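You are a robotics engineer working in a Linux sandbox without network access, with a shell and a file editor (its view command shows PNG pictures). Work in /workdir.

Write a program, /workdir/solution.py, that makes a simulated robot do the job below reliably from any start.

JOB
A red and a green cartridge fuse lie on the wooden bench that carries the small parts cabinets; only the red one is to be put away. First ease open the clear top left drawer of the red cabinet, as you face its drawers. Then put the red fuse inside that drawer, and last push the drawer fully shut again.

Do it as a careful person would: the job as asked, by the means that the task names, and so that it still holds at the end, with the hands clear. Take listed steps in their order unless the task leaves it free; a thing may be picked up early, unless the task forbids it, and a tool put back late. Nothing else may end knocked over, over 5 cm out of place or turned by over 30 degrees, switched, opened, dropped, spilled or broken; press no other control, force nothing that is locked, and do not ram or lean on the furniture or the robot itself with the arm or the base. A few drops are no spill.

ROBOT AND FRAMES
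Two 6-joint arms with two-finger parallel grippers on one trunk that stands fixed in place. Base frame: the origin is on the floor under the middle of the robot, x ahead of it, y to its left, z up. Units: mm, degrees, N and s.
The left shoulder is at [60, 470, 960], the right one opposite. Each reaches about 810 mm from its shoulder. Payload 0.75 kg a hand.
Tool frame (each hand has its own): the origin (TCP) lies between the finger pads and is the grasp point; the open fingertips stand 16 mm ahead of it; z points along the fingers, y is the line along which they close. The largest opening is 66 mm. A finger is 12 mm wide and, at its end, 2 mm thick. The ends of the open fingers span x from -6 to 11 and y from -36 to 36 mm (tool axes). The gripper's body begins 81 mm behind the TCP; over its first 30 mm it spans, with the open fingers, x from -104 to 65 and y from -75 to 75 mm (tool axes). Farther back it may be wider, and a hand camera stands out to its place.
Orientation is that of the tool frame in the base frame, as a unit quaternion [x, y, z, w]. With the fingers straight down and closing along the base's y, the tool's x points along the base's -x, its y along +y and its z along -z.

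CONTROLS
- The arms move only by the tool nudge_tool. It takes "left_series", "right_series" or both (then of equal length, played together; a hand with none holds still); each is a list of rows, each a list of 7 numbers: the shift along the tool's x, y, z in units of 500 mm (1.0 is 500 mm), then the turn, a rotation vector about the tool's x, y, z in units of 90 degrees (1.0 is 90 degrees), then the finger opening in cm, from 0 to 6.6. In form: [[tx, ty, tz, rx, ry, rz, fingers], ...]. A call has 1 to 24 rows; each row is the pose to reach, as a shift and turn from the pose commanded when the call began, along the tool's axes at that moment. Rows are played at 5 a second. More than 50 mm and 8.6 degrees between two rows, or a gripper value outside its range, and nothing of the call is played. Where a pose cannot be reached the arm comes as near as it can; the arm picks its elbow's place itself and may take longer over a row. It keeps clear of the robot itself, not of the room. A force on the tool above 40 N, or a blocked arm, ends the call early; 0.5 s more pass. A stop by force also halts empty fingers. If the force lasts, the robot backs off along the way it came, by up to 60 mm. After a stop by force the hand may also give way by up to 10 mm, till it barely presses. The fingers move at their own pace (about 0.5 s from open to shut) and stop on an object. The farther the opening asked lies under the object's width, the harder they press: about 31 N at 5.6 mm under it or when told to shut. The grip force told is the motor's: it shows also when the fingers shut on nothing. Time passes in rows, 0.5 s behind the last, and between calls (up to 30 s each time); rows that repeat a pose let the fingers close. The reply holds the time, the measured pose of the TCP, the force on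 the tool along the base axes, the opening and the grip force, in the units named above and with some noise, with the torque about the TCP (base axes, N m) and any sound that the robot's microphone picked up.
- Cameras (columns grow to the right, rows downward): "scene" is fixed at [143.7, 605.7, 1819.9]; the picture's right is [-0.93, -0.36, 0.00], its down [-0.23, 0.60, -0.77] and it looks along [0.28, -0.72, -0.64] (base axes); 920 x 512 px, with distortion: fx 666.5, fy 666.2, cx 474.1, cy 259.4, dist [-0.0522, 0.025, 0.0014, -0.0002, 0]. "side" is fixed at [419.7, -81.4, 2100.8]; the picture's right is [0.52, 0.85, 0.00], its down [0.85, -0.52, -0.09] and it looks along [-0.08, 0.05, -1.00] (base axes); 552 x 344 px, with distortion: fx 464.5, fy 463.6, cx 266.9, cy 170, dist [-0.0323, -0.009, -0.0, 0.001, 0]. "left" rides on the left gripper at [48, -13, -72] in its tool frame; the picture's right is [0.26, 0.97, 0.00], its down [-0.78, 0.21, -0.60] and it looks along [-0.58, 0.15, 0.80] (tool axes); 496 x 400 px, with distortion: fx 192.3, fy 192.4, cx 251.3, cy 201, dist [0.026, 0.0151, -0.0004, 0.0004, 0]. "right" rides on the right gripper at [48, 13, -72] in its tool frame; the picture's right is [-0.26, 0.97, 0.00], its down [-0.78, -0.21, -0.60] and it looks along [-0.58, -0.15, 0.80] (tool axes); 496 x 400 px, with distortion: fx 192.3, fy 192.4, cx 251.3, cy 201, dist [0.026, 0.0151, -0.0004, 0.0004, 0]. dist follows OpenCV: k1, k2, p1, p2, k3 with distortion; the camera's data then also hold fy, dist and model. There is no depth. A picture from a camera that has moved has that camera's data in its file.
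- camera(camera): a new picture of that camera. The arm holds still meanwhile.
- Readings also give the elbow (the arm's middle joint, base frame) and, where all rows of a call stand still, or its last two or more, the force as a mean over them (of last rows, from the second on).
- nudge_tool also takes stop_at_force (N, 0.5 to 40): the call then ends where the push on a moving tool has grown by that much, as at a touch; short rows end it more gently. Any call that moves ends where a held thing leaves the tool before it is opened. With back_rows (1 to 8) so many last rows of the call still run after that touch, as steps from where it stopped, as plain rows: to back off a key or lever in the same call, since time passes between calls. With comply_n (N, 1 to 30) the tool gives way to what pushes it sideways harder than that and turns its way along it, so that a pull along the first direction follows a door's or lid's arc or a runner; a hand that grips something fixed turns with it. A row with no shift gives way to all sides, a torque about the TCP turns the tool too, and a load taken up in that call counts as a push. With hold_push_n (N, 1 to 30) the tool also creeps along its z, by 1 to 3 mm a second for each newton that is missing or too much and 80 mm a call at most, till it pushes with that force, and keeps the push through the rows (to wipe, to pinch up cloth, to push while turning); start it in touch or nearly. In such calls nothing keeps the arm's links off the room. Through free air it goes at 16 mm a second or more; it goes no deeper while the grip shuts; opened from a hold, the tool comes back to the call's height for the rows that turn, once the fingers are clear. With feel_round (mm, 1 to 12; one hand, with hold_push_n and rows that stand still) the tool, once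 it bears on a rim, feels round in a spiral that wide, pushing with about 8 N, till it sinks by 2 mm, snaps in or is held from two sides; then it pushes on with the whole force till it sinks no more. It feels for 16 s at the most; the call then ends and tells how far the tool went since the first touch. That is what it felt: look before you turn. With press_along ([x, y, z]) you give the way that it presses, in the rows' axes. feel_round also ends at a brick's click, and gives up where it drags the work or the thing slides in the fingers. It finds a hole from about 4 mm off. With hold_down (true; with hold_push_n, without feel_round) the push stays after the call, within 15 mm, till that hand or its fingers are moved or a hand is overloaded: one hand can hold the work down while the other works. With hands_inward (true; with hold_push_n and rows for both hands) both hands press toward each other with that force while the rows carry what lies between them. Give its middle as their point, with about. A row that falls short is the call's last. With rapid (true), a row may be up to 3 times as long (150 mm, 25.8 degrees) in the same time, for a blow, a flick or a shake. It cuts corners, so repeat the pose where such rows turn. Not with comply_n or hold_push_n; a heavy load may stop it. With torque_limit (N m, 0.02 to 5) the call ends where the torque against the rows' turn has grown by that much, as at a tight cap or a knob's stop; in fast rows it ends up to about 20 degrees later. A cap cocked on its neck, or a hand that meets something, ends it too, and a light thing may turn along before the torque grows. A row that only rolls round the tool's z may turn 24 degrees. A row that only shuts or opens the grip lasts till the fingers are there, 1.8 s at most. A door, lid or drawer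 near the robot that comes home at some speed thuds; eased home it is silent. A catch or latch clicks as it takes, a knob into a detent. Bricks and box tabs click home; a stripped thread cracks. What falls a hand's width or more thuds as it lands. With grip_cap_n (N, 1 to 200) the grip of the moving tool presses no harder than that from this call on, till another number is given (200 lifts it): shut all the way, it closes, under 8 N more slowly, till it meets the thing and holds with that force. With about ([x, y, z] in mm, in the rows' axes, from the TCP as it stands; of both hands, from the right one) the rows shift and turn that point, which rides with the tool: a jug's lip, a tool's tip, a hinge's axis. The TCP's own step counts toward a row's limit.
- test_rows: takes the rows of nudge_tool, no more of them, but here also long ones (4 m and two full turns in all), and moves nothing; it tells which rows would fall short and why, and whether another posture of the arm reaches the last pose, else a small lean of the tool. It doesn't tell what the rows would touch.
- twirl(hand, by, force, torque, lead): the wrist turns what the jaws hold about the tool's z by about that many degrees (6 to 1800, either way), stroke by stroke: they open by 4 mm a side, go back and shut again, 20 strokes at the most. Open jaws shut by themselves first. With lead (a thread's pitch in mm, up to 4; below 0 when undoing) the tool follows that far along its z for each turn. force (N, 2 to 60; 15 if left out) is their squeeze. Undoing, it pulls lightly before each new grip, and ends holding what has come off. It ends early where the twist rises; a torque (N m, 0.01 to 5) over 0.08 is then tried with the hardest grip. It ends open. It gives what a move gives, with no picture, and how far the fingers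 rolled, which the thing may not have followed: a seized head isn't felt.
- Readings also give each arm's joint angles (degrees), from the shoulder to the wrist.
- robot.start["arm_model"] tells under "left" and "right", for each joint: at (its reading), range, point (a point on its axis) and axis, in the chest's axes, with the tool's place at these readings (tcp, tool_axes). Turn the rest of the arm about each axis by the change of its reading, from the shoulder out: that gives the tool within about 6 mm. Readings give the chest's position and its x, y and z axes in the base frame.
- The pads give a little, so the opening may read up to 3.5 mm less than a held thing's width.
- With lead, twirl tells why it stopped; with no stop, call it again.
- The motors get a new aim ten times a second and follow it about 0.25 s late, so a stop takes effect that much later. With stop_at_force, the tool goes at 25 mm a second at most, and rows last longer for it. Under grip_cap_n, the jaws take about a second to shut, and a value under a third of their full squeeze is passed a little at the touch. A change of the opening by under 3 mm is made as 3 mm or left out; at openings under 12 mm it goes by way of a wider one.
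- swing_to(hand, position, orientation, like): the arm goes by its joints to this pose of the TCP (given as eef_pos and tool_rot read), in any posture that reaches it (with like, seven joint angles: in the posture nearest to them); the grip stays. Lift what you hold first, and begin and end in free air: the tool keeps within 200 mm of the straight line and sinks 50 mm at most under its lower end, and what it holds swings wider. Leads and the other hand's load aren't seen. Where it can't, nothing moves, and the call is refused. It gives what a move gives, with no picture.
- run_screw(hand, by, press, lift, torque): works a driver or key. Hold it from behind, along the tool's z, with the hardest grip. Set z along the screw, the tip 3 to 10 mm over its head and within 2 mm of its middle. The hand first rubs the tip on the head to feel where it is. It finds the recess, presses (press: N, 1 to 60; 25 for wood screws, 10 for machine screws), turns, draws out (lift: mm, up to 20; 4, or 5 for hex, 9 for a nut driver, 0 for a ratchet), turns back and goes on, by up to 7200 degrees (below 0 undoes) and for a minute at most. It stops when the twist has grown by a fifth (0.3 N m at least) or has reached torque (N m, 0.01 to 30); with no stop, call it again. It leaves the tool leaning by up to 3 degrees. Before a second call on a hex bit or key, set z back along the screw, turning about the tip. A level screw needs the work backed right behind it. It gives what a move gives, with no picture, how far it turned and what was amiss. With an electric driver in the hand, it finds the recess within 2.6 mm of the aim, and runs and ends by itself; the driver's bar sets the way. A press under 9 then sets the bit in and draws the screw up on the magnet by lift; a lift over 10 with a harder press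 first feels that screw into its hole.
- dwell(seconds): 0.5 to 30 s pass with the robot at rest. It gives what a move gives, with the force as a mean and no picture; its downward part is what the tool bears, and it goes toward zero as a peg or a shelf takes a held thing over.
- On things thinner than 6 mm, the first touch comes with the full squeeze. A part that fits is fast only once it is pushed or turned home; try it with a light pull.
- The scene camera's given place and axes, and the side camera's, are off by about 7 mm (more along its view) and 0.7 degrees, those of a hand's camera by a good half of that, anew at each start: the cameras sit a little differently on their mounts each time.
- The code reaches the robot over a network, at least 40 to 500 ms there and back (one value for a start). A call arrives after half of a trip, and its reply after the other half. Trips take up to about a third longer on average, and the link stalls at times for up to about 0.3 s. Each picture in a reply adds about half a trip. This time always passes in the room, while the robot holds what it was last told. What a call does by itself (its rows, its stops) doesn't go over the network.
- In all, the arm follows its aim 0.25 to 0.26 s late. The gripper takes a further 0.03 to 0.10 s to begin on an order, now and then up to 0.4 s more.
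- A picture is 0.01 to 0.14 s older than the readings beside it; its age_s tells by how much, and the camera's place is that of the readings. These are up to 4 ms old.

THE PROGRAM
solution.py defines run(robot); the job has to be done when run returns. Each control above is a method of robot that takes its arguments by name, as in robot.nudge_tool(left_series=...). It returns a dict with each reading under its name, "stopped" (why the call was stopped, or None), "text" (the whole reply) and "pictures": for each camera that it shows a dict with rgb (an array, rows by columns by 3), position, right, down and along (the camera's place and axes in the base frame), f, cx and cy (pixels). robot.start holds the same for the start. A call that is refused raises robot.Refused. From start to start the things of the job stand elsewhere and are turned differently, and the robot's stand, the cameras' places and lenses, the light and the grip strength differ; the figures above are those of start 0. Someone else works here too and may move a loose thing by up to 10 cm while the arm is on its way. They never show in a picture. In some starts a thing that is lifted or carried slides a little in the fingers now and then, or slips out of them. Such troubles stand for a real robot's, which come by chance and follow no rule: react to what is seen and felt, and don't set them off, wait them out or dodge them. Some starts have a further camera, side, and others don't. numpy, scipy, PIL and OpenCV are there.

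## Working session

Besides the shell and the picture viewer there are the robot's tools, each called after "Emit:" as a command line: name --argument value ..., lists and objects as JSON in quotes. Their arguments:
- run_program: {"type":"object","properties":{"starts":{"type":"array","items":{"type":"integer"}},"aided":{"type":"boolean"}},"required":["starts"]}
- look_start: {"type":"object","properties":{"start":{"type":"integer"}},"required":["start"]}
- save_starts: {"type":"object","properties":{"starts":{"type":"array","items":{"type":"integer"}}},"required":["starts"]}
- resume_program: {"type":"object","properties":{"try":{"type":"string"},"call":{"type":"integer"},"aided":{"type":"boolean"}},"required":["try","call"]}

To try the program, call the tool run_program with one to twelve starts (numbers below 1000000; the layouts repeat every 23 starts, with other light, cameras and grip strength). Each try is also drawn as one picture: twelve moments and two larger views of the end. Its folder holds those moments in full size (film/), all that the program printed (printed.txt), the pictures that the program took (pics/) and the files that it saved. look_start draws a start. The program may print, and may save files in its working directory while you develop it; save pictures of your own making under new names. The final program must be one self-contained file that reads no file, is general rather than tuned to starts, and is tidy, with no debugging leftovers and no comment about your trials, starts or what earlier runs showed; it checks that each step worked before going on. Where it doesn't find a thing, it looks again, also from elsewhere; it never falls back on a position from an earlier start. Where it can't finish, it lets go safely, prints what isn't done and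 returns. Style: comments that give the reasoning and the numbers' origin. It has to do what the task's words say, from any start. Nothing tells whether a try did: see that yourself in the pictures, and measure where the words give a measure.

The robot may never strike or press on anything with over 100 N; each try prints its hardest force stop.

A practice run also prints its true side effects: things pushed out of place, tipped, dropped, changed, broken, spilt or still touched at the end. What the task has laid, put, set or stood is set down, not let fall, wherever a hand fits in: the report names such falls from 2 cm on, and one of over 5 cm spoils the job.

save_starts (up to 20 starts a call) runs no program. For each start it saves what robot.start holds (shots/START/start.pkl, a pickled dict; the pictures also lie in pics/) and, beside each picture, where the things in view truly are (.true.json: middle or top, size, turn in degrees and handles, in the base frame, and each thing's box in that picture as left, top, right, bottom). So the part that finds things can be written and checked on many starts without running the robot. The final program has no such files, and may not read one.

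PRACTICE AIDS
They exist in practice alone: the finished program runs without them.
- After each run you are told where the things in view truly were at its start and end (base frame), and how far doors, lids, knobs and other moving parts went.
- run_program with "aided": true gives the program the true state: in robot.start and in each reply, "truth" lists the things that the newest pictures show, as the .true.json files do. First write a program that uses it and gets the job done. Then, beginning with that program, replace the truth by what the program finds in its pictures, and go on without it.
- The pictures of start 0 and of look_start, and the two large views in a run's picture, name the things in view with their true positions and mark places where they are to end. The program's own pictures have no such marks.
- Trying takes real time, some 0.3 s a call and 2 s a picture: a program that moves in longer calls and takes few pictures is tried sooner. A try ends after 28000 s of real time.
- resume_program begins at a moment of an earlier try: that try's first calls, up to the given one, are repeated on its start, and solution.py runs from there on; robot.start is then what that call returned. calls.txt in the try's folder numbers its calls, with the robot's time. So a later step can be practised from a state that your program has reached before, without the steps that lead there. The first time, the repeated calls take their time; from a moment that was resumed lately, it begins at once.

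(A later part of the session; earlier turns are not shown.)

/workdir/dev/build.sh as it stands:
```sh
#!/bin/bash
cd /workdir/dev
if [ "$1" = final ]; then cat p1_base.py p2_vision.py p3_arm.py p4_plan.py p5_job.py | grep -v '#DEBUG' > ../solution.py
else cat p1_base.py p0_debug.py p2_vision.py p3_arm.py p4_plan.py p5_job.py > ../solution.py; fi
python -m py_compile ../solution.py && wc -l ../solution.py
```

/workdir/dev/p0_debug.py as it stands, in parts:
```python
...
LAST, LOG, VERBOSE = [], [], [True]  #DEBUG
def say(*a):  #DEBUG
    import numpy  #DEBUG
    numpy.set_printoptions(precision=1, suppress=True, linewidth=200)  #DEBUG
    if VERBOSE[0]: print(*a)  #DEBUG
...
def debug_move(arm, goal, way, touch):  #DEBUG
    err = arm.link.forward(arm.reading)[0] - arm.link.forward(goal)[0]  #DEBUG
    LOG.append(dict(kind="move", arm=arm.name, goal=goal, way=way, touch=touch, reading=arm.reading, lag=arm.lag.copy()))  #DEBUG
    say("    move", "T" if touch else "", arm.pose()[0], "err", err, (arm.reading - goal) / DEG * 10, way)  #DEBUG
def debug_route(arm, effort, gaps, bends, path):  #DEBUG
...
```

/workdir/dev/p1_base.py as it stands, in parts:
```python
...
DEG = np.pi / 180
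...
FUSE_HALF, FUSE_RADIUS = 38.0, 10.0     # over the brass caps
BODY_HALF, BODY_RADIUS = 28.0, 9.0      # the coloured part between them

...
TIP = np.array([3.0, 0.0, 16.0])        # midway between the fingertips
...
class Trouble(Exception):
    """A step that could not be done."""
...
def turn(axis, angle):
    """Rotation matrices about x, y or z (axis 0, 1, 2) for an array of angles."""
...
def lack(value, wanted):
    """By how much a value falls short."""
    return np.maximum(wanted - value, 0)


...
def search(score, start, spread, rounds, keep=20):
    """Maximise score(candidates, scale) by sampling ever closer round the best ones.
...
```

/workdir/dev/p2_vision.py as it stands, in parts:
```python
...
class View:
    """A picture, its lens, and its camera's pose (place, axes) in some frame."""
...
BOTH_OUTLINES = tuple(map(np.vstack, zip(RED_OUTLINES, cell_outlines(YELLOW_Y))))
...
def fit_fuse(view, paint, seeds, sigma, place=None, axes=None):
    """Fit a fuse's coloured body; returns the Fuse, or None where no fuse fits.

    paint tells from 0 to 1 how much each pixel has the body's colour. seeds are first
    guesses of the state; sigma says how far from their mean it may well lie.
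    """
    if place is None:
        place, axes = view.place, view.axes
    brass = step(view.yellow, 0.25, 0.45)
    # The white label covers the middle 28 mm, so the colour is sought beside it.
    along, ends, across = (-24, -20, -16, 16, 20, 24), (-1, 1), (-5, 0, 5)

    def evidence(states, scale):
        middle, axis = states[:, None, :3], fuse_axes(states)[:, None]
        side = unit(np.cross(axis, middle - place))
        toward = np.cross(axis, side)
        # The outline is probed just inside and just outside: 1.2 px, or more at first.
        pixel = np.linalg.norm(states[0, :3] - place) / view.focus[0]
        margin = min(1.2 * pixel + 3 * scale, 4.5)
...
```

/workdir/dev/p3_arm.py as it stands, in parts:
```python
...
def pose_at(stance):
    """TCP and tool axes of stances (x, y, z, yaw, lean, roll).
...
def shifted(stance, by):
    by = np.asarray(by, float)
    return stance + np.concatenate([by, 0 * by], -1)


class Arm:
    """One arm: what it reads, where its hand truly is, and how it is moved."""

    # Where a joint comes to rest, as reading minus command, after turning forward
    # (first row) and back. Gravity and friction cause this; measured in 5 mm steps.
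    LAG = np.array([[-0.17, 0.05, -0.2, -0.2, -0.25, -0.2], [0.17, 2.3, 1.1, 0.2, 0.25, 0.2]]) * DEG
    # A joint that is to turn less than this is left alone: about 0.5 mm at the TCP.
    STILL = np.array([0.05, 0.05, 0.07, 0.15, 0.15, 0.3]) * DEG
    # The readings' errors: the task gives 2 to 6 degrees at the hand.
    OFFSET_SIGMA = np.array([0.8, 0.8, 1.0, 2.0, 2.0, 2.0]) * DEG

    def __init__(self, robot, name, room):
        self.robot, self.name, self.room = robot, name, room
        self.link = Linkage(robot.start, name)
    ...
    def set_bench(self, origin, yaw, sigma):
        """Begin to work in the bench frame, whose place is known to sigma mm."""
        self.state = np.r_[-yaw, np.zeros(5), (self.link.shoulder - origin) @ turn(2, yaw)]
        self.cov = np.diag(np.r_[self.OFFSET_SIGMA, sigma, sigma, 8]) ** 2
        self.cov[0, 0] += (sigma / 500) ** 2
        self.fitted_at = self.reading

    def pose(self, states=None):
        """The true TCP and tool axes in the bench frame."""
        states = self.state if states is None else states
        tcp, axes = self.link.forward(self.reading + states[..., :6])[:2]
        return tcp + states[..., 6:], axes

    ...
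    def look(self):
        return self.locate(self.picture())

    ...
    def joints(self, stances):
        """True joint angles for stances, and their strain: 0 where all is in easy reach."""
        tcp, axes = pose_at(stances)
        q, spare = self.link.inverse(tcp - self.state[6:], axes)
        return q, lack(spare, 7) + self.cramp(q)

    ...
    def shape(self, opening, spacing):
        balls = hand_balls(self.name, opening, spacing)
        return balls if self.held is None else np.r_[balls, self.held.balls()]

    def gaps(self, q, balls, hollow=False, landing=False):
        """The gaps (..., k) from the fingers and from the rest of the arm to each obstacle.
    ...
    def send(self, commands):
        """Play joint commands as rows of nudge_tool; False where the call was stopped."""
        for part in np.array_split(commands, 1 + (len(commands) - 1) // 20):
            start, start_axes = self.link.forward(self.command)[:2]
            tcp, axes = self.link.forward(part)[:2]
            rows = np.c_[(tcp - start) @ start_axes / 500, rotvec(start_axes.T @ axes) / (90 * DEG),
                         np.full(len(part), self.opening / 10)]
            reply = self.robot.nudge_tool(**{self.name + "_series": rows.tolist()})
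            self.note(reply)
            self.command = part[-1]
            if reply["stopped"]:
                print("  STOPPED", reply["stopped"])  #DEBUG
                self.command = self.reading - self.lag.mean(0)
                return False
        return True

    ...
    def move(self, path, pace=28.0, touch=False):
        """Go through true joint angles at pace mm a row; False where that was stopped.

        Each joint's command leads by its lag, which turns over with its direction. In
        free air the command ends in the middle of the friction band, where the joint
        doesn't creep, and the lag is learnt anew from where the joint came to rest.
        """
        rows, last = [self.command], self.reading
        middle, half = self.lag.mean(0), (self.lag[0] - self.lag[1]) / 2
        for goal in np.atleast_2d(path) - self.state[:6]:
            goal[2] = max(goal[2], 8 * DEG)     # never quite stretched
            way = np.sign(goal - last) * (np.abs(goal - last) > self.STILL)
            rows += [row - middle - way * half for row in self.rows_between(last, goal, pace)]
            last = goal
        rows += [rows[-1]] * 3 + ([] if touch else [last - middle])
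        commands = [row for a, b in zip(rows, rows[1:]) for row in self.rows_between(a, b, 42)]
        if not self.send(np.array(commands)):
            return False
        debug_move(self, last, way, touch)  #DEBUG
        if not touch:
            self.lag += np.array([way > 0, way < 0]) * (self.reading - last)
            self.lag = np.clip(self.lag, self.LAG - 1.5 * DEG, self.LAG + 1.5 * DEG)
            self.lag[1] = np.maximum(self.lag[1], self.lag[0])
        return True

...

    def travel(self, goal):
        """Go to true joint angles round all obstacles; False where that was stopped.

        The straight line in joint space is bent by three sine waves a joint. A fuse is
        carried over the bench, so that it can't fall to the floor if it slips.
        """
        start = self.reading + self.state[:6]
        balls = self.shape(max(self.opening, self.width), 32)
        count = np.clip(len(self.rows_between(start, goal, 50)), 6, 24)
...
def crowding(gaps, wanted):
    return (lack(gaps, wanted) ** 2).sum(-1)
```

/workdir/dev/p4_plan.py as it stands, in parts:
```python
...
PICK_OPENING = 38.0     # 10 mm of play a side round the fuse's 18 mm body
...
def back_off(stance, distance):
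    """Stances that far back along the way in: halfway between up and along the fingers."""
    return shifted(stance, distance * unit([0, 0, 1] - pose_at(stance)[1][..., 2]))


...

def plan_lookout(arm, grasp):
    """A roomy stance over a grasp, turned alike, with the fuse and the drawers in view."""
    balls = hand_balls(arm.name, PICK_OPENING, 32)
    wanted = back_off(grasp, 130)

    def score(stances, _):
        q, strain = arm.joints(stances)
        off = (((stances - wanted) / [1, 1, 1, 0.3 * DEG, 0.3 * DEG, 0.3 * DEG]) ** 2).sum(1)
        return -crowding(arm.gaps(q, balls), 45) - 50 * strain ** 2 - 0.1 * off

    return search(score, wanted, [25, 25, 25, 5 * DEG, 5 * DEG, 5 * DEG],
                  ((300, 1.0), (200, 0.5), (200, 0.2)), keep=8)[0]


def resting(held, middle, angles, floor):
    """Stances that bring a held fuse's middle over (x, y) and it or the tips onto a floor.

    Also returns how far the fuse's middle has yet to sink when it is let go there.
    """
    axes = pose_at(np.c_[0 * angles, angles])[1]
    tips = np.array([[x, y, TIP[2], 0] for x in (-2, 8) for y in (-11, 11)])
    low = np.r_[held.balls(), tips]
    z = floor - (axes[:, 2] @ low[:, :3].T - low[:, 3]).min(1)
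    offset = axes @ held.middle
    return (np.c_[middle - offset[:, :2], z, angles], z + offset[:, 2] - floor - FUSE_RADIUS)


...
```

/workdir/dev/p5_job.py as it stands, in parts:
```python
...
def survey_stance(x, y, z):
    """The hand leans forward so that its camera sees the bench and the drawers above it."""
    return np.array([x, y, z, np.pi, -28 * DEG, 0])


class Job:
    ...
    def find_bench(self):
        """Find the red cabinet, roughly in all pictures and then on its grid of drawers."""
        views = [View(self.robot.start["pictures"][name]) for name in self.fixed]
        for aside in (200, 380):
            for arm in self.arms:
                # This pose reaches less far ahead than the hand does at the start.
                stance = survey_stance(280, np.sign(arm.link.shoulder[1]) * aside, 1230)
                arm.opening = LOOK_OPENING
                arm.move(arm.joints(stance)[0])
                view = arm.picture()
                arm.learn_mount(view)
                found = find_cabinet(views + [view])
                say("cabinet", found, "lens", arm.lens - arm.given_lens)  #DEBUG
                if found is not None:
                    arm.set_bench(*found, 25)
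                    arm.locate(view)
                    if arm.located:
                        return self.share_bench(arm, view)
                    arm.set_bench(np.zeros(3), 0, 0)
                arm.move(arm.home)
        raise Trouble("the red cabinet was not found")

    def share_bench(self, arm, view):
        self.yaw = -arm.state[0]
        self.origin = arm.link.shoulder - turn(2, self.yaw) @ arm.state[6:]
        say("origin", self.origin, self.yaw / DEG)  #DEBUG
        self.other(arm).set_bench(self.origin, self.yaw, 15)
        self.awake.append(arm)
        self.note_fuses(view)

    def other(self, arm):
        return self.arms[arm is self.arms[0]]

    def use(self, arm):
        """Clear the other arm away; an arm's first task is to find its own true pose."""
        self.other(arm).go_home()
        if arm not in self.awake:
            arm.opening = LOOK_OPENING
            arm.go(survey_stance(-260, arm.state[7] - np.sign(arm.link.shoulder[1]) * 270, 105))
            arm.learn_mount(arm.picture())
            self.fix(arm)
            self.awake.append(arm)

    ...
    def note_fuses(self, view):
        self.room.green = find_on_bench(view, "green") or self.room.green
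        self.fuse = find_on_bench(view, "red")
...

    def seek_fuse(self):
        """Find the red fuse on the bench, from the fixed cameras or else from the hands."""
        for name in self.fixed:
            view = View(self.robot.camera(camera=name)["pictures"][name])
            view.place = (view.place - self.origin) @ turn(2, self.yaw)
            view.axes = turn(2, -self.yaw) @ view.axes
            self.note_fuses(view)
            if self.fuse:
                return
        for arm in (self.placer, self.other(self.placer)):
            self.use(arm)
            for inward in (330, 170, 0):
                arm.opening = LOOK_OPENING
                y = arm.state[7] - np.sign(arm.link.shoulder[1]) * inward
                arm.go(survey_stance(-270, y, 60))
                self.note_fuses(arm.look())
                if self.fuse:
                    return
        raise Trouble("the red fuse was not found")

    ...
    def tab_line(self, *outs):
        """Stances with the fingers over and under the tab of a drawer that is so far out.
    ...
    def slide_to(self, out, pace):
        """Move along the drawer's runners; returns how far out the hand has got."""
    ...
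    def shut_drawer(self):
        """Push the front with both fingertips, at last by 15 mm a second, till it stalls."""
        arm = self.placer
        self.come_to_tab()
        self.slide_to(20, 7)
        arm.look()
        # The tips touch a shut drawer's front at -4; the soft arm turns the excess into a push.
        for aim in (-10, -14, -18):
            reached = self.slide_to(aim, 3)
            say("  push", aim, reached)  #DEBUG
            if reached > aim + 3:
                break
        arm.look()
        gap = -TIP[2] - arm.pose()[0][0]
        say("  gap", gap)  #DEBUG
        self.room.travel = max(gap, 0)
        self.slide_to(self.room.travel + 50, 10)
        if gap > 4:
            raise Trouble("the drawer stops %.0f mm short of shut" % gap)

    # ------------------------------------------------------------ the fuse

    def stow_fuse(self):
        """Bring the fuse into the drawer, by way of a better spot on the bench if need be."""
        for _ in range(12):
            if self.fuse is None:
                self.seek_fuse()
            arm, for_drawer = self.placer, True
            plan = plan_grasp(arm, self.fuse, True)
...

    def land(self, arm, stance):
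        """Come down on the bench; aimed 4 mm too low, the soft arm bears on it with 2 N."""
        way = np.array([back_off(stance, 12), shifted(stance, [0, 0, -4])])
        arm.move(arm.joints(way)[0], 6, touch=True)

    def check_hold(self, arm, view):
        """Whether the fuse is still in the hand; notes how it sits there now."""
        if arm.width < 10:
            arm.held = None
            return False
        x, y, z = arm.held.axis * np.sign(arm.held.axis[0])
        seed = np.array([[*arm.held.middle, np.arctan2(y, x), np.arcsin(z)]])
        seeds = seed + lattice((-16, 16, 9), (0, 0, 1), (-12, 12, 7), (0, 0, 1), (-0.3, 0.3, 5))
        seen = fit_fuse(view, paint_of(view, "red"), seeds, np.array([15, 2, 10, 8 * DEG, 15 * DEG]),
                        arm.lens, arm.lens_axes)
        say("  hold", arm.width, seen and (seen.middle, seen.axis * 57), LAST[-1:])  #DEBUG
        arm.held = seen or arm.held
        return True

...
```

View /workdir/v/a.png

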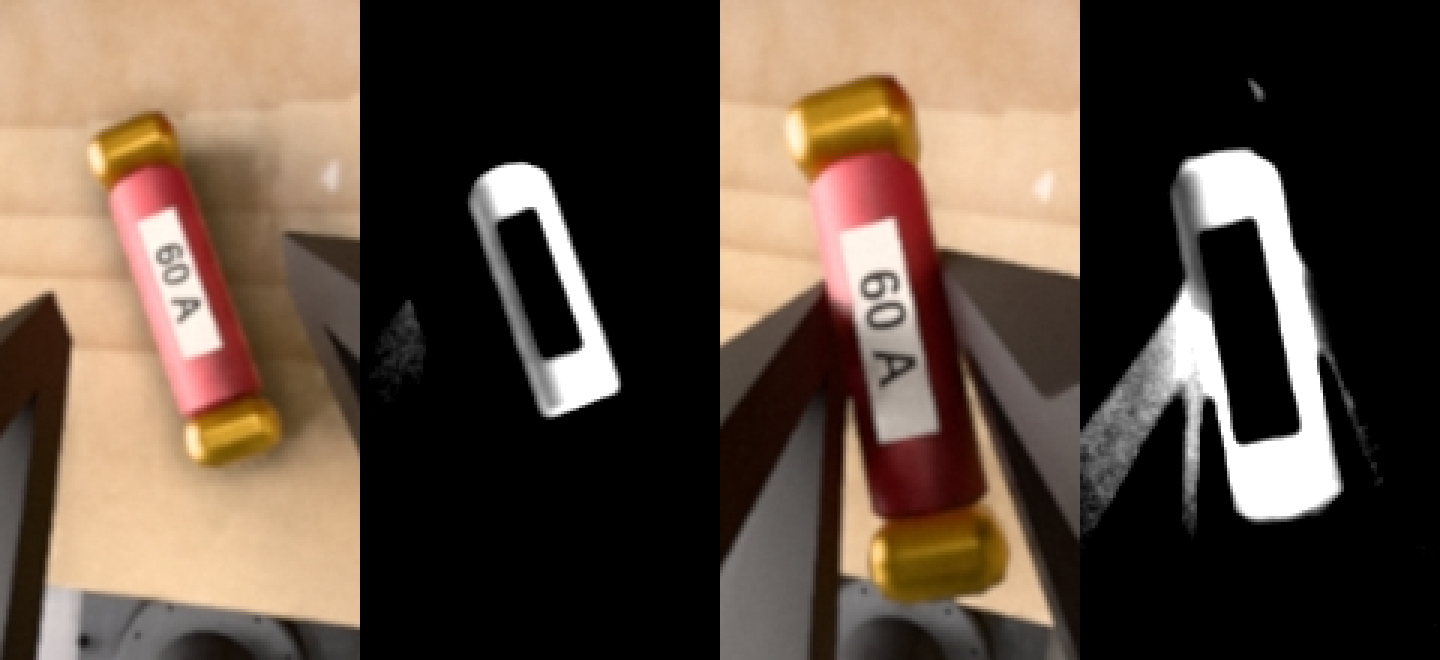

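```bash
cd /workdir/dev; cat > ed.py <<'E'
def rep(f,a,b):
    s=open(f).read()
    assert s.count(a)==1,(f,a,s.count(a))
    open(f,'w').write(s.replace(a,b))
def between(f,a,b,new):
    s=open(f).read(); i=s.index(a); j=s.index(b,i) if b else len(s)
    open(f,'w').write(s[:i]+new+s[j:])
E
python - <<'E'
from ed import *
rep('p1_base.py',"BODY_HALF, BODY_RADIUS = 28.0, 9.0 ","BODY_HALF, BODY_RADIUS = 26.7, 8.5 ")
rep('p2_vision.py',"(-24, -20, -16, 16, 20, 24)","(-23, -20, -17, 17, 20, 23)")
rep('p2_vision.py',"middle 28 mm","middle 30 mm")
rep('p3_arm.py',"self.command = self.reading - self.lag.mean(0)","self.command = self.reading     # a stop drops what was still commanded")
rep('p3_arm.py',"[[-0.17, 0.05, -0.2, -0.2, -0.25, -0.2], [0.17, 2.3, 1.1, 0.2, 0.25, 0.2]]","[[-0.17, 0.0, -0.15, -0.2, -0.1, -0.2], [0.17, 2.4, 0.7, 0.2, 0.4, 0.2]]")
rep('p3_arm.py',"""        rows += [rows[-1]] * 3 + ([] if touch else [last - middle])
""","""        stride = rows[-1] - rows[-2] if len(rows) > 2 else 0
        rows[-1:] = [rows[-1] - share * stride for share in (0.45, 0.15, 0, 0, 0)]     # eases in
        rows += [] if touch else [last - middle]
""")
rep('p3_arm.py',"    def travel(self, goal):",'''    def feel(self, stance, direction, reach):
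        """Step on from a stance until the hand stalls; returns whether it did.

        Friction hides forces under 15 N, but the arm gives about 2 N a millimetre, so a
        2.5 mm step that is hardly followed tells of a light touch.
        """
        direction = np.asarray(direction, float)
        if not self.move(self.joints(stance)[0], 6, touch=True):
            return True
        for distance in np.arange(2.5, reach, 2.5):
            before = self.pose()[0]
            free = self.move(self.joints(shifted(stance, distance * direction))[0], 3, touch=True)
            if not free or (self.pose()[0] - before) @ direction < 1.1:
                return True
        return False

    def travel(self, goal):''')
between('p4_plan.py',"def plan_lookout","def resting",'''def plan_lookout(arm, grasp):
    """A roomy stance near a grasp, with its spot and many drawers in the camera's view."""
    balls = arm.shape(PICK_OPENING, 32)
    points = np.r_[[grasp[:3]], BOTH_OUTLINES[0][::7]]
    steps = np.array([30, 30, 25, 8 * DEG, 8 * DEG, 8 * DEG])

    def score(stances, _):
        q, strain = arm.joints(stances)
        tcp, axes = pose_at(stances)
        local = (points - (tcp + axes @ arm.lens)[:, None]) @ (axes @ arm.lens_axes)
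        depth = np.maximum(local[..., 2], 1)
        right, down = local[..., 0] / depth, local[..., 1] / depth
        # The fingers leave the picture free from its top down to 17 degrees over its axis.
        free = (np.abs(right) < 1.2) & (down > -0.98) & (down < -0.3) & (depth < 380)
        cost = crowding(arm.gaps(q, balls), 45) + 50 * strain ** 2 + 10 * lack(free.sum(1), 20)
        cost += 400 * right[:, 0] ** 2 + 3000 * (down[:, 0] + 0.5) ** 2
        cost += 0.02 * (depth[:, 0] - 220) ** 2 + 6 * (((stances - grasp) / steps)[:, 3:] ** 2).sum(1)
        return -cost - 300 * np.abs(q[:, 5] - arm.joints(grasp)[0][5])

    return search(score, back_off(grasp, 130), steps,
                  ((400, 1.2), (300, 0.7), (200, 0.4), (200, 0.2)), keep=8)[0]


''')
rep('p5_job.py',"-28 * DEG","-20 * DEG")
between('p5_job.py',"                    if arm.located:\n","    def other(self","""                    if arm.located:
                        self.awake.append(arm)
                        self.other(arm).set_bench(*self.bench(), 20)
                        return self.note_fuses(view)
                    arm.set_bench(np.zeros(3), 0, 0)
                arm.move(arm.home)
        raise Trouble("the red cabinet was not found")

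    def bench(self):
        \"\"\"The bench frame's origin and yaw in the base frame, by the arm that knows best.\"\"\"
        arm = min(self.awake, key=lambda arm: arm.cov[0, 0])
        yaw = -arm.state[0]
        say("origin", arm.link.shoulder - turn(2, yaw) @ arm.state[6:], yaw / DEG)  #DEBUG
        return arm.link.shoulder - turn(2, yaw) @ arm.state[6:], yaw

""")
rep('p5_job.py',"""        if arm not in self.awake:
""","""        if arm not in self.awake:
            arm.set_bench(*self.bench(), 15)
""")
rep('p5_job.py',"""        for name in self.fixed:
            view = View(self.robot.camera(camera=name)["pictures"][name])
            view.place = (view.place - self.origin) @ turn(2, self.yaw)
            view.axes = turn(2, -self.yaw) @ view.axes
""","""        origin, yaw = self.bench()
        for name in self.fixed:
            view = View(self.robot.camera(camera=name)["pictures"][name])
            view.place, view.axes = (view.place - origin) @ turn(2, yaw), turn(2, -yaw) @ view.axes
""")
between('p5_job.py',"        self.slide_to(20, 7)\n","    # ------------------------------------------------------------ the fuse",'''        self.slide_to(20, 7)
        arm.look()
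        stalled = arm.feel(self.tab_line(3)[0], [1, 0, 0], 22)
        arm.look()
        gap = -TIP[2] - arm.pose()[0][0]
        say("  gap", gap, stalled)  #DEBUG
        self.room.travel = max(gap, 0)
        self.slide_to(self.room.travel + 50, 10)
        if gap > 5 or not stalled:
            raise Trouble("the drawer stops %.0f mm short of shut" % gap)

''')
between('p5_job.py',"    def land(self","    def check_hold",'''    def land(self, arm, stance):
        """Come down to a stance until the fingertips, or the fuse, touch the bench."""
        arm.move(arm.joints(back_off(stance, 12))[0], 8, touch=True)
        arm.feel(shifted(stance, [0, 0, 3]), [0, 0, -1], 18)

''')
rep('p0_debug.py','''    say("    move",''','''    if VERBOSE[0] > 1 or touch or np.linalg.norm(err) > 4: say("    move",''')
E
./build.sh
```

```text
1358 ../solution.py
```

Emit:
run_program --starts '[1,7,14]'

```text
start 1: the program ran to its end; ended at 357 s after 131 calls; force stops 0; side effects: none; picture: runs/008_start1/film.png
truly, at the start (base frame, mm): top left connector cabinet drawer middle [613.0, -55.0, 1108.0], slid to 0.0 (shut 0.0, open 125.0); cartridge fuse middle [436.0, 164.0, 870.0], turned 145.0 degrees; wire nut middle [601.0, -363.0, 1103.0], turned 2.0 degrees; top left terminal cabinet drawer middle [613.0, 395.0, 1108.0], slid to 0.0 (shut 0.0, open 125.0); top right connector cabinet drawer middle [613.0, -346.0, 1108.0], slid to 0.0 (shut 0.0, open 125.0); wire nut middle [597.0, -363.0, 1030.0], turned -4.0 degrees; second left terminal cabinet drawer middle [613.0, 395.0, 1035.0], slid to 0.0 (shut 0.0, open 125.0); wire nut middle [595.0, 316.0, 1030.0], turned 5.0 degrees; second right connector cabinet drawer middle [613.0, -346.0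, 1035.0], slid to 0.0 (shut 0.0, open 125.0); top second terminal cabinet drawer middle [613.0, 298.0, 1108.0], slid to 0.0 (shut 0.0, open 125.0); third left terminal cabinet drawer middle [613.0, 395.0, 962.0], slid to 0.0 (shut 0.0, open 125.0); second second terminal cabinet drawer middle [613.0, 298.0, 1035.0], slid to 0.0 (shut 0.0, open 125.0); cartridge fuse middle [440.0, 263.0, 870.0], turned -180.0 degrees; wire nut middle [612.0, 281.0, 1030.0], turned -2.0 degrees; top third connector cabinet drawer middle [613.0, -249.0, 1108.0], slid to 0.0 (shut 0.0, open 125.0); third right connector cabinet drawer middle [613.0, -346.0, 962.0], slid to 0.0 (shut 0.0, open 125.0)
truly, at the end (base frame, mm): top left connector cabinet drawer middle [613.0, -55.0, 1108.0], slid to -0.0 (shut 0.0, open 125.0); cartridge fuse middle [614.0, -50.0, 1101.0], turned 6.0 degrees; top left terminal cabinet drawer middle [613.0, 395.0, 1108.0], slid to 0.0 (shut 0.0, open 125.0); top right connector cabinet drawer middle [613.0, -346.0, 1108.0], slid to 0.0 (shut 0.0, open 125.0); second left terminal cabinet drawer middle [613.0, 395.0, 1035.0], slid to 0.0 (shut 0.0, open 125.0); top second terminal cabinet drawer middle [613.0, 298.0, 1108.0], slid to 0.0 (shut 0.0, open 125.0); second right connector cabinet drawer middle [613.0, -346.0, 1035.0], slid to 0.0 (shut 0.0, open 125.0); second second terminal cabinet drawer middle [613.0, 298.0, 1035.0], slid to 0.0 (shut 0.0, open 125.0); third left terminal cabinet drawer middle [613.0, 395.0, 962.0], slid to 0.0 (shut 0.0, open 125.0); cartridge fuse middle [440.0, 263.0, 870.0], turned -180.0 degrees; top third connector cabinet drawer middle [613.0, -249.0, 1108.0], slid to 0.0 (shut 0.0, open 125.0); third right connector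 cabinet drawer middle [613.0, -346.0, 962.0], slid to 0.0 (shut 0.0, open 125.0); second third connector cabinet drawer middle [613.0, -249.0, 1035.0], slid to 0.0 (shut 0.0, open 125.0); third second terminal cabinet drawer middle [613.0, 298.0, 962.0], slid to 0.0 (shut 0.0, open 125.0); top third terminal cabinet drawer middle [613.0, 201.0, 1108.0], slid to 0.0 (shut 0.0, open 125.0); bottom left terminal cabinet drawer middle [613.0, 395.0, 889.0], slid to 0.0 (shut 0.0, open 125.0)
truly, parts that move: top left connector cabinet drawer slides from 0 (shut) to 125 (open) mm: 0 at the start, 0 to 124.8 on the way, -0 at the end; top left terminal cabinet drawer slides from 0 (shut) to 125 (open) mm: 0 at the start, 0 to 0 on the way, 0 at the end; top right connector cabinet drawer slides from 0 (shut) to 125 (open) mm: 0 at the start, 0 to 0 on the way, 0 at the end; second left terminal cabinet drawer slides from 0 (shut) to 125 (open) mm: 0 at the start, 0 to 0 on the way, 0 at the end; second right connector cabinet drawer slides from 0 (shut) to 125 (open) mm: 0 at the start, 0 to 0 on the way, 0 at the end; top second terminal cabinet drawer slides from 0 (shut) to 125 (open) mm: 0 at the start, 0 to 0 on the way, 0 at the end; third left terminal cabinet drawer slides from 0 (shut) to 125 (open) mm: 0 at the start, 0 to 0 on the way, 0 at the end; second second terminal cabinet drawer slides from 0 (shut) to 125 (open) mm: 0 at the start, 0 to 0 on the way, 0 at the end
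9  0.3 -9.6  2.3] [ 1.  1. -0. -1.  1.  1.]
    move  [-64.7   4.3   7.7] err [ 0.1 -0.  -7.4] [ 0.5 -0.5 14.  -2.1 -3.7  2.6] [ 0. -1. -1. -0.  1. -0.]
    move T [-58.4   3.8 -13. ] err [ 0.1 -0.  -2. ] [-0.4 -4.7 12.6  0.9 -7.8  0.4] [-1.  1.  1.  1. -1.  1.]
  down [ 0.1  0.  -2. ]
  look 16 right None at [-60.3   2.2 -13.4] jump [0. 0. 0.] [0. 0. 0.] off [ 0.6  0.3 -0.1 -4.2 -0.1  0.5]
    move  [-73.8   3.6  74.2] err [-3.5 -1.   7.3] [ 1.7 -5.8 -3.9  2.2  3.4  2. ] [ 1. -1.  1. -1. -1.  1.]
  look 17 right 88 at [-76.    2.3  73.7] jump [-0.6  0.5  0.8] [0.2 0.  0.1] off [ 0.7  0.4 -0.3 -4.  -0.1  0.6]
  in drawer (array([-52.5,   4.2, -21.7]), 9) [(np.float32(0.84), np.float32(0.68))]
== shut_drawer
    route 1 gaps 34 34 44 bend 6 dq [ 22.1 -14.2  63.2 -60.8  -2.6 -17.5] minx -199
    move  [-197.4   -3.3   -5.8] err [ 1.5 -3.5 -5.7] [-2.9  0.2  9.9  0.4 -0.1  3. ] [ 1. -1.  1. -1.  1. -0.]
  look 18 right 150 at [-199.6   -7.6   -6.6] jump [-0.5 -3.  -1.4] [ 0.4 -0.5  0.6] off [ 1.1 -0.2  1.2 -4.7 -0.   2. ]
    move  [-168.3    0.1    6. ] err [0.7 0.3 6. ] [-1.2 -5.3 -4.6  1.5 -5.1  0. ] [-1.  1. -1. -1. -1. -1.]
  look 19 right 152 at [-171.2   -1.9    2.3] jump [-0.5  0.6  0.1] [-0.  -0.2  0. ] off [ 1.2 -0.1  1.2 -4.9  0.1  2. ]
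    move T [-41.7  -0.4  -0.3] err [-1.7 -0.4 -0.2] [ 1.  -3.8  5.5  0.7 -1.4 -2.9] [-1.  1. -1. -0. -1. -1.]
  look 20 right 104 at [-41.   -1.6   1.3] jump [2.4 0.6 1.3] [ 0.  -0.3 -0.1] off [ 1.4  0.4  0.4 -5.   0.4  1.8]
    move T [-24.6  -0.9  -0.2] err [-1.7 -0.8 -0.2] [ 0.8 -4.1  5.8  1.4 -0.7 -2.5] [-1.  1. -1.  1. -1. -1.]
    move T [-22.1  -0.6   0.7] err [-1.7 -0.5  0.7] [ 1.  -4.   3.7  2.9 -0.5 -5.2] [-1.  1. -1. -0. -1.  0.]
    move T [-19.3  -0.3  -0.4] err [-1.3 -0.3 -0.3] [ 0.2 -4.1  7.  -1.9 -3.4  0.4] [-1.  1. -1. -1. -1.  1.]
    move T [-16.7  -1.1   0.4] err [-1.3 -1.   0.4] [-0.1 -5.3  5.8  2.7 -3.2 -0.8] [-1.  1. -1.  1.  0. -0.]
    move T [-16.1  -0.7   0.6] err [-3.2 -0.6  0.6] [ 2.3 -6.   7.4  2.   0.6  2.6] [-1.  1. -1. -1.  0. -0.]
  look 21 right 102 at [-17.9  -2.5   0.8] jump [-0.  -0.1  0.1] [-0.1 -0.1 -0. ] off [ 1.4  0.4  0.4 -5.2  0.5  1.9]
  gap 1.9048482543275327 True
    move T [-70.9  -2.5  -1. ] err [ 0.9 -2.6 -1. ] [-2.3 -2.2  5.8 -2.6 -0.8  1.9] [ 1. -1.  1.  1.  1.  1.]
    route 1 gaps 38 35 174 bend 6 dq [-61.7 -42.1   6.8  93.7  45.  162.8] minx -240
    move  [-245.5 -422.9   38.4] err [-5.9 -0.5  5.9] [ -4.3 -16.2   1.7   3.8  -0.3  -5.3] [-1. -1.  1.  1.  1.  1.]

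start 7: the program ran to its end; ended at 157 s after 75 calls; force stops 0; side effects: none; picture: runs/008_start7/film.png
truly, at the start (base frame, mm): top left connector cabinet drawer middle [613.0, -5.0, 1108.0], slid to 0.0 (shut 0.0, open 125.0); cartridge fuse middle [394.0, 128.0, 870.0], turned 64.0 degrees; top left terminal cabinet drawer middle [613.0, 445.0, 1108.0], slid to 0.0 (shut 0.0, open 125.0); second left terminal cabinet drawer middle [613.0, 445.0, 1035.0], slid to 0.0 (shut 0.0, open 125.0); wire nut middle [595.0, 366.0, 1030.0], turned 5.0 degrees; top second terminal cabinet drawer middle [613.0, 348.0, 1108.0], slid to 0.0 (shut 0.0, open 125.0); second second terminal cabinet drawer middle [613.0, 348.0, 1035.0], slid to 0.0 (shut 0.0, open 125.0); top right connector cabinet drawer middle [613.0, -296.0, 1108.0], slid to 0.0 (shut 0.0, open 125.0); third left terminal cabinet drawer middle [613.0, 445.0, 962.0], slid to 0.0 (shut 0.0, open 125.0); second right connector cabinet drawer middle [613.0, -296.0, 1035.0], slid to 0.0 (shut 0.0, open 125.0); top third terminal cabinet drawer middle [613.0, 251.0, 1108.0], slid to 0.0 (shut 0.0, open 125.0); third second terminal cabinet drawer middle [613.0, 348.0, 962.0], slid to 0.0 (shut 0.0, open 125.0); second third terminal cabinet drawer middle [613.0, 251.0, 1035.0], slid to 0.0 (shut 0.0, open 125.0); cartridge fuse middle [499.0, 270.0, 870.0], turned -180.0 degrees; third right connector cabinet drawer middle [613.0, -296.0, 962.0], slid to 0.0 (shut 0.0, open 125.0); bottom left terminal cabinet drawer middle [613.0, 445.0, 889.0], slid to 0.0 (shut 0.0, open 125.0)
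truly, at the end (base frame, mm): top left connector cabinet drawer middle [612.0, -5.0, 1108.0], slid to 0.6 (shut 0.0, open 125.0); cartridge fuse middle [614.0, -14.0, 1101.0], turned -10.0 degrees; top left connector cabinet drawer inside top [614.0, -5.0, 1091.0], turned -90.0 degrees; top left terminal cabinet drawer middle [613.0, 445.0, 1108.0], slid to 0.0 (shut 0.0, open 125.0); second left terminal cabinet drawer middle [613.0, 445.0, 1035.0], slid to 0.0 (shut 0.0, open 125.0); top second terminal cabinet drawer middle [613.0, 348.0, 1108.0], slid to 0.0 (shut 0.0, open 125.0); second second terminal cabinet drawer middle [613.0, 348.0, 1035.0], slid to 0.0 (shut 0.0, open 125.0); top right connector cabinet drawer middle [613.0, -296.0, 1108.0], slid to 0.0 (shut 0.0, open 125.0); third left terminal cabinet drawer middle [613.0, 445.0, 962.0], slid to 0.0 (shut 0.0, open 125.0); second right connector cabinet drawer middle [613.0, -296.0, 1035.0], slid to 0.0 (shut 0.0, open 125.0); top third terminal cabinet drawer middle [613.0, 251.0, 1108.0], slid to 0.0 (shut 0.0, open 125.0); third second terminal cabinet drawer middle [613.0, 348.0, 962.0], slid to 0.0 (shut 0.0, open 125.0); second third terminal cabinet drawer middle [613.0, 251.0, 1035.0], slid to 0.0 (shut 0.0, open 125.0); cartridge fuse middle [499.0, 270.0, 870.0], turned -180.0 degrees; third right connector cabinet drawer middle [613.0, -296.0, 962.0], slid to 0.0 (shut 0.0, open 125.0); top third connector cabinet drawer middle [613.0, -199.0, 1108.0], slid to 0.0 (shut 0.0, open 125.0)
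truly, parts that move: top left connector cabinet drawer slides from 0 (shut) to 125 (open) mm: 0 at the start, 0 to 124.8 on the way, 0.6 at the end; top left terminal cabinet drawer slides from 0 (shut) to 125 (open) mm: 0 at the start, 0 to 0 on the way, 0 at the end; second left terminal cabinet drawer slides from 0 (shut) to 125 (open) mm: 0 at the start, 0 to 0 on the way, 0 at the end; top second terminal cabinet drawer slides from 0 (shut) to 125 (open) mm: 0 at the start, 0 to 0 on the way, 0 at the end; second second terminal cabinet drawer slides from 0 (shut) to 125 (open) mm: 0 at the start, 0 to 0 on the way, 0 at the end; top right connector cabinet drawer slides from 0 (shut) to 125 (open) mm: 0 at the start, 0 to 0 on the way, 0 at the end; third left terminal cabinet drawer slides from 0 (shut) to 125 (open) mm: 0 at the start, 0 to 0 on the way, 0 at the end; second right connector cabinet drawer slides from 0 (shut) to 125 (open) mm: 0 at the start, 0 to 0 on the way, 0 at the end
. -1.  1. -1. -1.]
    move  [-66.2  -8.   72.1] err [ 2.2 -1.9 -4.8] [ 0.6  8.7 -6.8  0.8  1.2 -0.3] [ 1. -1.  1.  1. -1. -1.]
  look 8 left 56 at [-63.5  -8.6  23.4] jump [ 0.3 -0.3 -0.2] [-0.  -0.1  0. ] off [-0.2  0.4 -0.8  0.6  0.5 -5.3]
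  hold 16.6 (array([-0.1,  0.6,  9.1]), array([43.8,  0.1, 36.5])) [(np.float32(0.95), np.float32(0.82))]
    move  [-64.   -4.8  35.4] err [-0.3  3.  10.6] [  1.   -1.7 -15.4  -1.1   7.5   1.8] [-1.  1. -1.  0.  1.  1.]
    move T [-57.7  -5.6  -4.3] err [-1.3  0.4 -3.2] [-0.1  3.2 -4.  -4.1  8.3  1.3] [ 1.  1. -1. -1.  1.  1.]
  down [-1.3  0.4 -3.2]
  look 9 left 34 at [-57.8  -5.3  -5.3] jump [ 0.6 -0.4 -0.8] [ 0.   0.1 -0. ] off [-0.2  0.4 -0.7  0.5  0.4 -5.3]
    move  [-70.3  -2.7  90.4] err [-1.8  3.4 13.6] [ -0.3  -2.2 -19.   -1.1   7.5   3.3] [-1. -1.  1.  1. -1. -1.]
  look 10 left 31 at [-71.7  -1.6  90.8] jump [-1.   0.5  0.8] [ 0.1 -0.  -0. ] off [-0.2  0.3 -0.7  0.5  0.5 -5. ]
  in drawer (array([-51.2, -10.1, -23.3]), -10) [(np.float32(0.72), np.float32(0.41))]
== shut_drawer
    route 1 gaps 52 33 44 bend 6 dq [ -19.    -7.4   48.3   49.8   11.4 -140.8] minx -197
  look 11 left 106 at [-196.6    4.4   -5.8] jump [ 0.8  2.8 -2. ] [-0.3  0.8  0.3] off [-0.1 -0.1 -0.3 -0.4  0.5 -5.3]
    move  [-166.8   -1.1   -4.7] err [ 0.1 -1.1 -4.7] [ 0.4 -1.   6.9 -2.6 -8.1 -0.4] [ 1.  1. -1.  1. -1.  1.]
  look 12 left 90 at [-166.7    1.2   -2.2] jump [ 0.5  0.5 -0.1] [-0.  -0.  -0.1] off [-0.  -0.1 -0.1 -0.3  0.4 -5.4]
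    move T [-39.   -1.8  -0.4] err [ 1.  -1.8 -0.4] [ 0.4  4.1 -6.7 -1.3 -2.3 -0.5] [ 1.  1. -1. -1. -1.  1.]
  look 13 left 44 at [-38.9  -0.7  -1.3] jump [ 0.4  1.1 -0.4] [ 0.1 -0.1 -0.2] off [ 0.2 -0.2  0.2  0.   0.  -5.6]
    move T [-22.3  -2.6  -1.4] err [ 0.7 -2.6 -1.4] [-0.4  6.  -8.9 -2.4 -1.7  1.1] [ 1.  1. -1. -1. -1.  1.]
    move T [-19.    0.3  -8.2] err [ 1.5  0.3 -8.2] [ 1.7  1.8  7.6 -2.7 -2.8  1.4] [ 1. -1.  1.  0. -0.  0.]
    move T [-18.6  -1.9  -3.8] err [-0.6 -1.9 -3.8] [-1.   1.9  0.8 -3.3 -2.  -2.2] [ 1.  1. -1.  0.  0.  0.]
  look 14 left 51 at [-20.2  -1.9  -4.4] jump [-0.8  0.1  0.1] [-0.  -0.2  0.2] off [ 0.1 -0.1  0.1  0.2  0.3 -5.7]
  gap 4.16857915845776 True
    move T [-73.   -0.1  -6.9] err [ 1.2 -0.1 -6.9] [ 1.3  3.   6.   0.8 -2.1  0.2] [-1. -1.  1.  1.  1. -1.]
    route 1 gaps 36 33 170 bend 7 dq [ 66.4 -55.3  27.  -93.7  42.7   4.3] minx -243
    move  [-248.2  477.7   40.4] err [-5.   0.1  4.8] [  3.2 -14.6   2.6  -3.7  -1.7  -1.4] [ 1. -1.  1. -1.  1.  1.]

start 14: the program ran to its end; ended at 220 s after 99 calls; force stops 0; side effects: none; picture: runs/008_start14/film.png
truly, at the start (base frame, mm): top left connector cabinet drawer middle [613.0, 45.0, 1108.0], slid to 0.0 (shut 0.0, open 125.0); cartridge fuse middle [481.0, -12.0, 870.0], turned -73.0 degrees; top left terminal cabinet drawer middle [613.0, 495.0, 1108.0], slid to 0.0 (shut 0.0, open 125.0); top second terminal cabinet drawer middle [613.0, 399.0, 1108.0], slid to 0.0 (shut 0.0, open 125.0); wire nut middle [595.0, 416.0, 1030.0], turned 5.0 degrees; second left terminal cabinet drawer middle [613.0, 495.0, 1035.0], slid to 0.0 (shut 0.0, open 125.0); second second terminal cabinet drawer middle [613.0, 399.0, 1035.0], slid to 0.0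 (shut 0.0, open 125.0); wire nut middle [612.0, 381.0, 1030.0], turned -2.0 degrees; wire nut middle [614.0, 318.0, 1103.0], turned -1.0 degrees; top third terminal cabinet drawer middle [613.0, 301.0, 1108.0], slid to 0.0 (shut 0.0, open 125.0); third left terminal cabinet drawer middle [613.0, 495.0, 962.0], slid to 0.0 (shut 0.0, open 125.0); wire nut middle [613.0, 318.0, 1030.0], turned 1.0 degrees; wire nut middle [601.0, 381.0, 957.0], turned 1.0 degrees; third second terminal cabinet drawer middle [613.0, 399.0, 962.0], slid to 0.0 (shut 0.0, open 125.0); second third terminal cabinet drawer middle [613.0, 301.0, 1035.0], slid to 0.0 (shut 0.0, open 125.0); top right connector cabinet drawer middle [613.0, -245.0, 1108.0], slid to 0.0 (shut 0.0, open 125.0)
truly, at the end (base frame, mm): top left connector cabinet drawer middle [613.0, 45.0, 1108.0], slid to -0.0 (shut 0.0, open 125.0); cartridge fuse middle [610.0, 49.0, 1101.0], turned -1.0 degrees; top left connector cabinet drawer inside top [615.0, 45.0, 1091.0], turned -90.0 degrees; second left connector cabinet drawer middle [613.0, 45.0, 1035.0], slid to 0.0 (shut 0.0, open 125.0); top second connector cabinet drawer middle [613.0, -51.0, 1108.0], slid to 0.0 (shut 0.0, open 125.0); second second connector cabinet drawer middle [613.0, -51.0, 1035.0], slid to 0.0 (shut 0.0, open 125.0); third left connector cabinet drawer middle [613.0, 45.0, 962.0], slid to 0.0 (shut 0.0, open 125.0); top right terminal cabinet drawer middle [613.0, 205.0, 1108.0], slid to 0.0 (shut 0.0, open 125.0); second right terminal cabinet drawer middle [613.0, 205.0, 1035.0], slid to 0.0 (shut 0.0, open 125.0); third second connector cabinet drawer middle [613.0, -51.0, 962.0], slid to 0.0 (shut 0.0, open 125.0); wire nut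 middle [600.0, -132.0, 1030.0], turned 2.0 degrees; top third connector cabinet drawer middle [613.0, -149.0, 1108.0], slid to 0.0 (shut 0.0, open 125.0); second third connector cabinet drawer middle [613.0, -149.0, 1035.0], slid to 0.0 (shut 0.0, open 125.0); third right terminal cabinet drawer middle [613.0, 205.0, 962.0], slid to 0.0 (shut 0.0, open 125.0); bottom left connector cabinet drawer middle [613.0, 45.0, 889.0], slid to 0.0 (shut 0.0, open 125.0); shop rag middle [698.0, -102.0, 1161.0], its own corners [[805.0, 16.0, 1161.0], [587.0, 6.0, 1162.0], [596.0, -214.0, 1161.0], [813.0, -204.0, 1162.0]], 100% lying open
truly, parts that move: top left connector cabinet drawer slides from 0 (shut) to 125 (open) mm: 0 at the start, 0 to 123.4 on the way, -0 at the end; top left terminal cabinet drawer slides from 0 (shut) to 125 (open) mm: 0 at the start, 0 to 0 on the way, 0 at the end; top second terminal cabinet drawer slides from 0 (shut) to 125 (open) mm: 0 at the start, 0 to 0 on the way, 0 at the end; second left terminal cabinet drawer slides from 0 (shut) to 125 (open) mm: 0 at the start, 0 to 0 on the way, 0 at the end; second second terminal cabinet drawer slides from 0 (shut) to 125 (open) mm: 0 at the start, 0 to 0 on the way, 0 at the end; top third terminal cabinet drawer slides from 0 (shut) to 125 (open) mm: 0 at the start, 0 to 0 on the way, 0 at the end; third left terminal cabinet drawer slides from 0 (shut) to 125 (open) mm: 0 at the start, 0 to 0 on the way, 0 at the end; third second terminal cabinet drawer slides from 0 (shut) to 125 (open) mm: 0 at the start, 0 to 0 on the way, 0 at the end
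7   8.7   6.4] [ 1. -1.  1.  1.  1.  0.]
    move  [-66.7  -3.1  18.9] err [-0.7 -1.3  5.8] [ -0.2  -0.  -10.2  -3.6   0.4   3.2] [ 1.  1.  1. -1.  1. -1.]
  look 14 left 47 at [-65.5  -2.6  19.2] jump [ 0.6  0.2 -0.1] [ 0.1 -0.1  0.1] off [-0.5  0.4  0.2  3.1 -0.  -1.2]
  hold 15.5 (array([-0.8,  0.1,  9.5]), array([45.5, -0.3, 34.4])) [(np.float32(0.92), np.float32(0.71))]
    move  [-66.4  -1.3  22.5] err [-0.4  0.6  9.4] [-0.2 -6.5 -3.1  1.1 -4.  -1.6] [ 0. -1.  1. -0.  0.  0.]
    move  [-64.6  -3.6   9.2] err [ 1.4 -1.7 -4. ] [ -0.4  -2.6  14.4   2.4 -12.8  -3.1] [ 0.  1.  1. -0.  1.  0.]
    move  [-67.4  -0.5  17.7] err [-1.4  1.4  4.6] [ 0.2 -5.3  0.6 -1.5  1.1 -1.9] [ 0.  1. -1. -1.  1.  1.]
    move T [-57.8  -2.  -12.5] err [ 1.  -0.5  0.3] [  0.3  14.4 -28.2   0.3  15.6   2.7] [ 1.  1. -1. -1.  1.  0.]
  down [ 0.9 -0.4  0.3]
  look 15 left None at [-57.1  -1.5 -12.3] jump [0. 0. 0.] [0. 0. 0.] off [-0.5  0.4  0.2  3.1 -0.  -1.2]
    move  [-73.5  -0.1  74.7] err [-0.6  0.2  9.6] [ -1.    9.  -33.    1.3  12.2   6.4] [-1. -1.  0.  1. -1.  1.]
  look 16 left 71 at [-74.    0.3  75.9] jump [-1.1  0.   0.7] [ 0.   0.1 -0.1] off [-0.5  0.4  0.1  2.9  0.1 -1.1]
  in drawer (array([-53.5,   2.3, -21.6]), -1) [(np.float32(0.92), np.float32(0.71))]
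== shut_drawer
    route 1 gaps 36 35 44 bend 12 dq [ -22.3  -16.5   68.6   61.7   -5.6 -158.3] minx -199
    move  [-198.5    0.6   10.3] err [ 0.5  0.5 10.2] [  1.7 -13.4  -1.2   0.3 -11.6  -4.8] [-1. -1.  1.  1. -1. -1.]
  look 17 left 108 at [-196.6    5.6    6.8] jump [ 1.6  4.3 -3.3] [-0.5 -0.5  0.1] off [-0.4  0.1  1.5  3.7  0.3 -2.8]
  look 18 left 95 at [-168.     1.5    0.5] jump [-0.   0.5  0.1] [-0.1 -0.1 -0.1] off [-0.5 -0.1  1.8  3.9  0.3 -3.1]
    move T [-40.2  -1.   -0.8] err [-0.2 -1.1 -0.8] [-0.8  1.4 -3.  -4.9 -0.4  0.2] [ 1.  1. -1.  0. -1.  1.]
  look 19 left 48 at [-39.2   0.6   1.8] jump [0.6 1.1 3.4] [-0.1 -0.6 -0. ] off [-0.3 -0.2  1.8  4.5  0.3 -3.4]
    move T [-21.9  -0.8  -1.7] err [ 1.  -0.8 -1.7] [ 0.4  3.7 -4.1 -2.2  0.1  1.5] [ 1.  1. -1. -1. -1.  1.]
    move T [-21.2  -0.5  -1.3] err [-0.7 -0.5 -1.3] [-0.9  0.1  0.4 -3.2  0.1 -3.3] [ 1. -1. -0.  1. -1.  0.]
  look 20 left 52 at [-21.4  -1.   -1.8] jump [-0.8 -1.1 -0.1] [-0.1 -0.   0.1] off [-0.5 -0.2  1.6  4.4  0.6 -3.3]
  gap 5.447138757843561 True
    move T [-75.8  -0.3  -2.1] err [-0.4 -0.2 -2.1] [-0.2  0.2  3.6  1.9 -1.  -9.7] [-1. -1.  1. -1.  1. -1.]
Stopped: the drawer stops 5 mm short of shut. Not done: shut it.
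```

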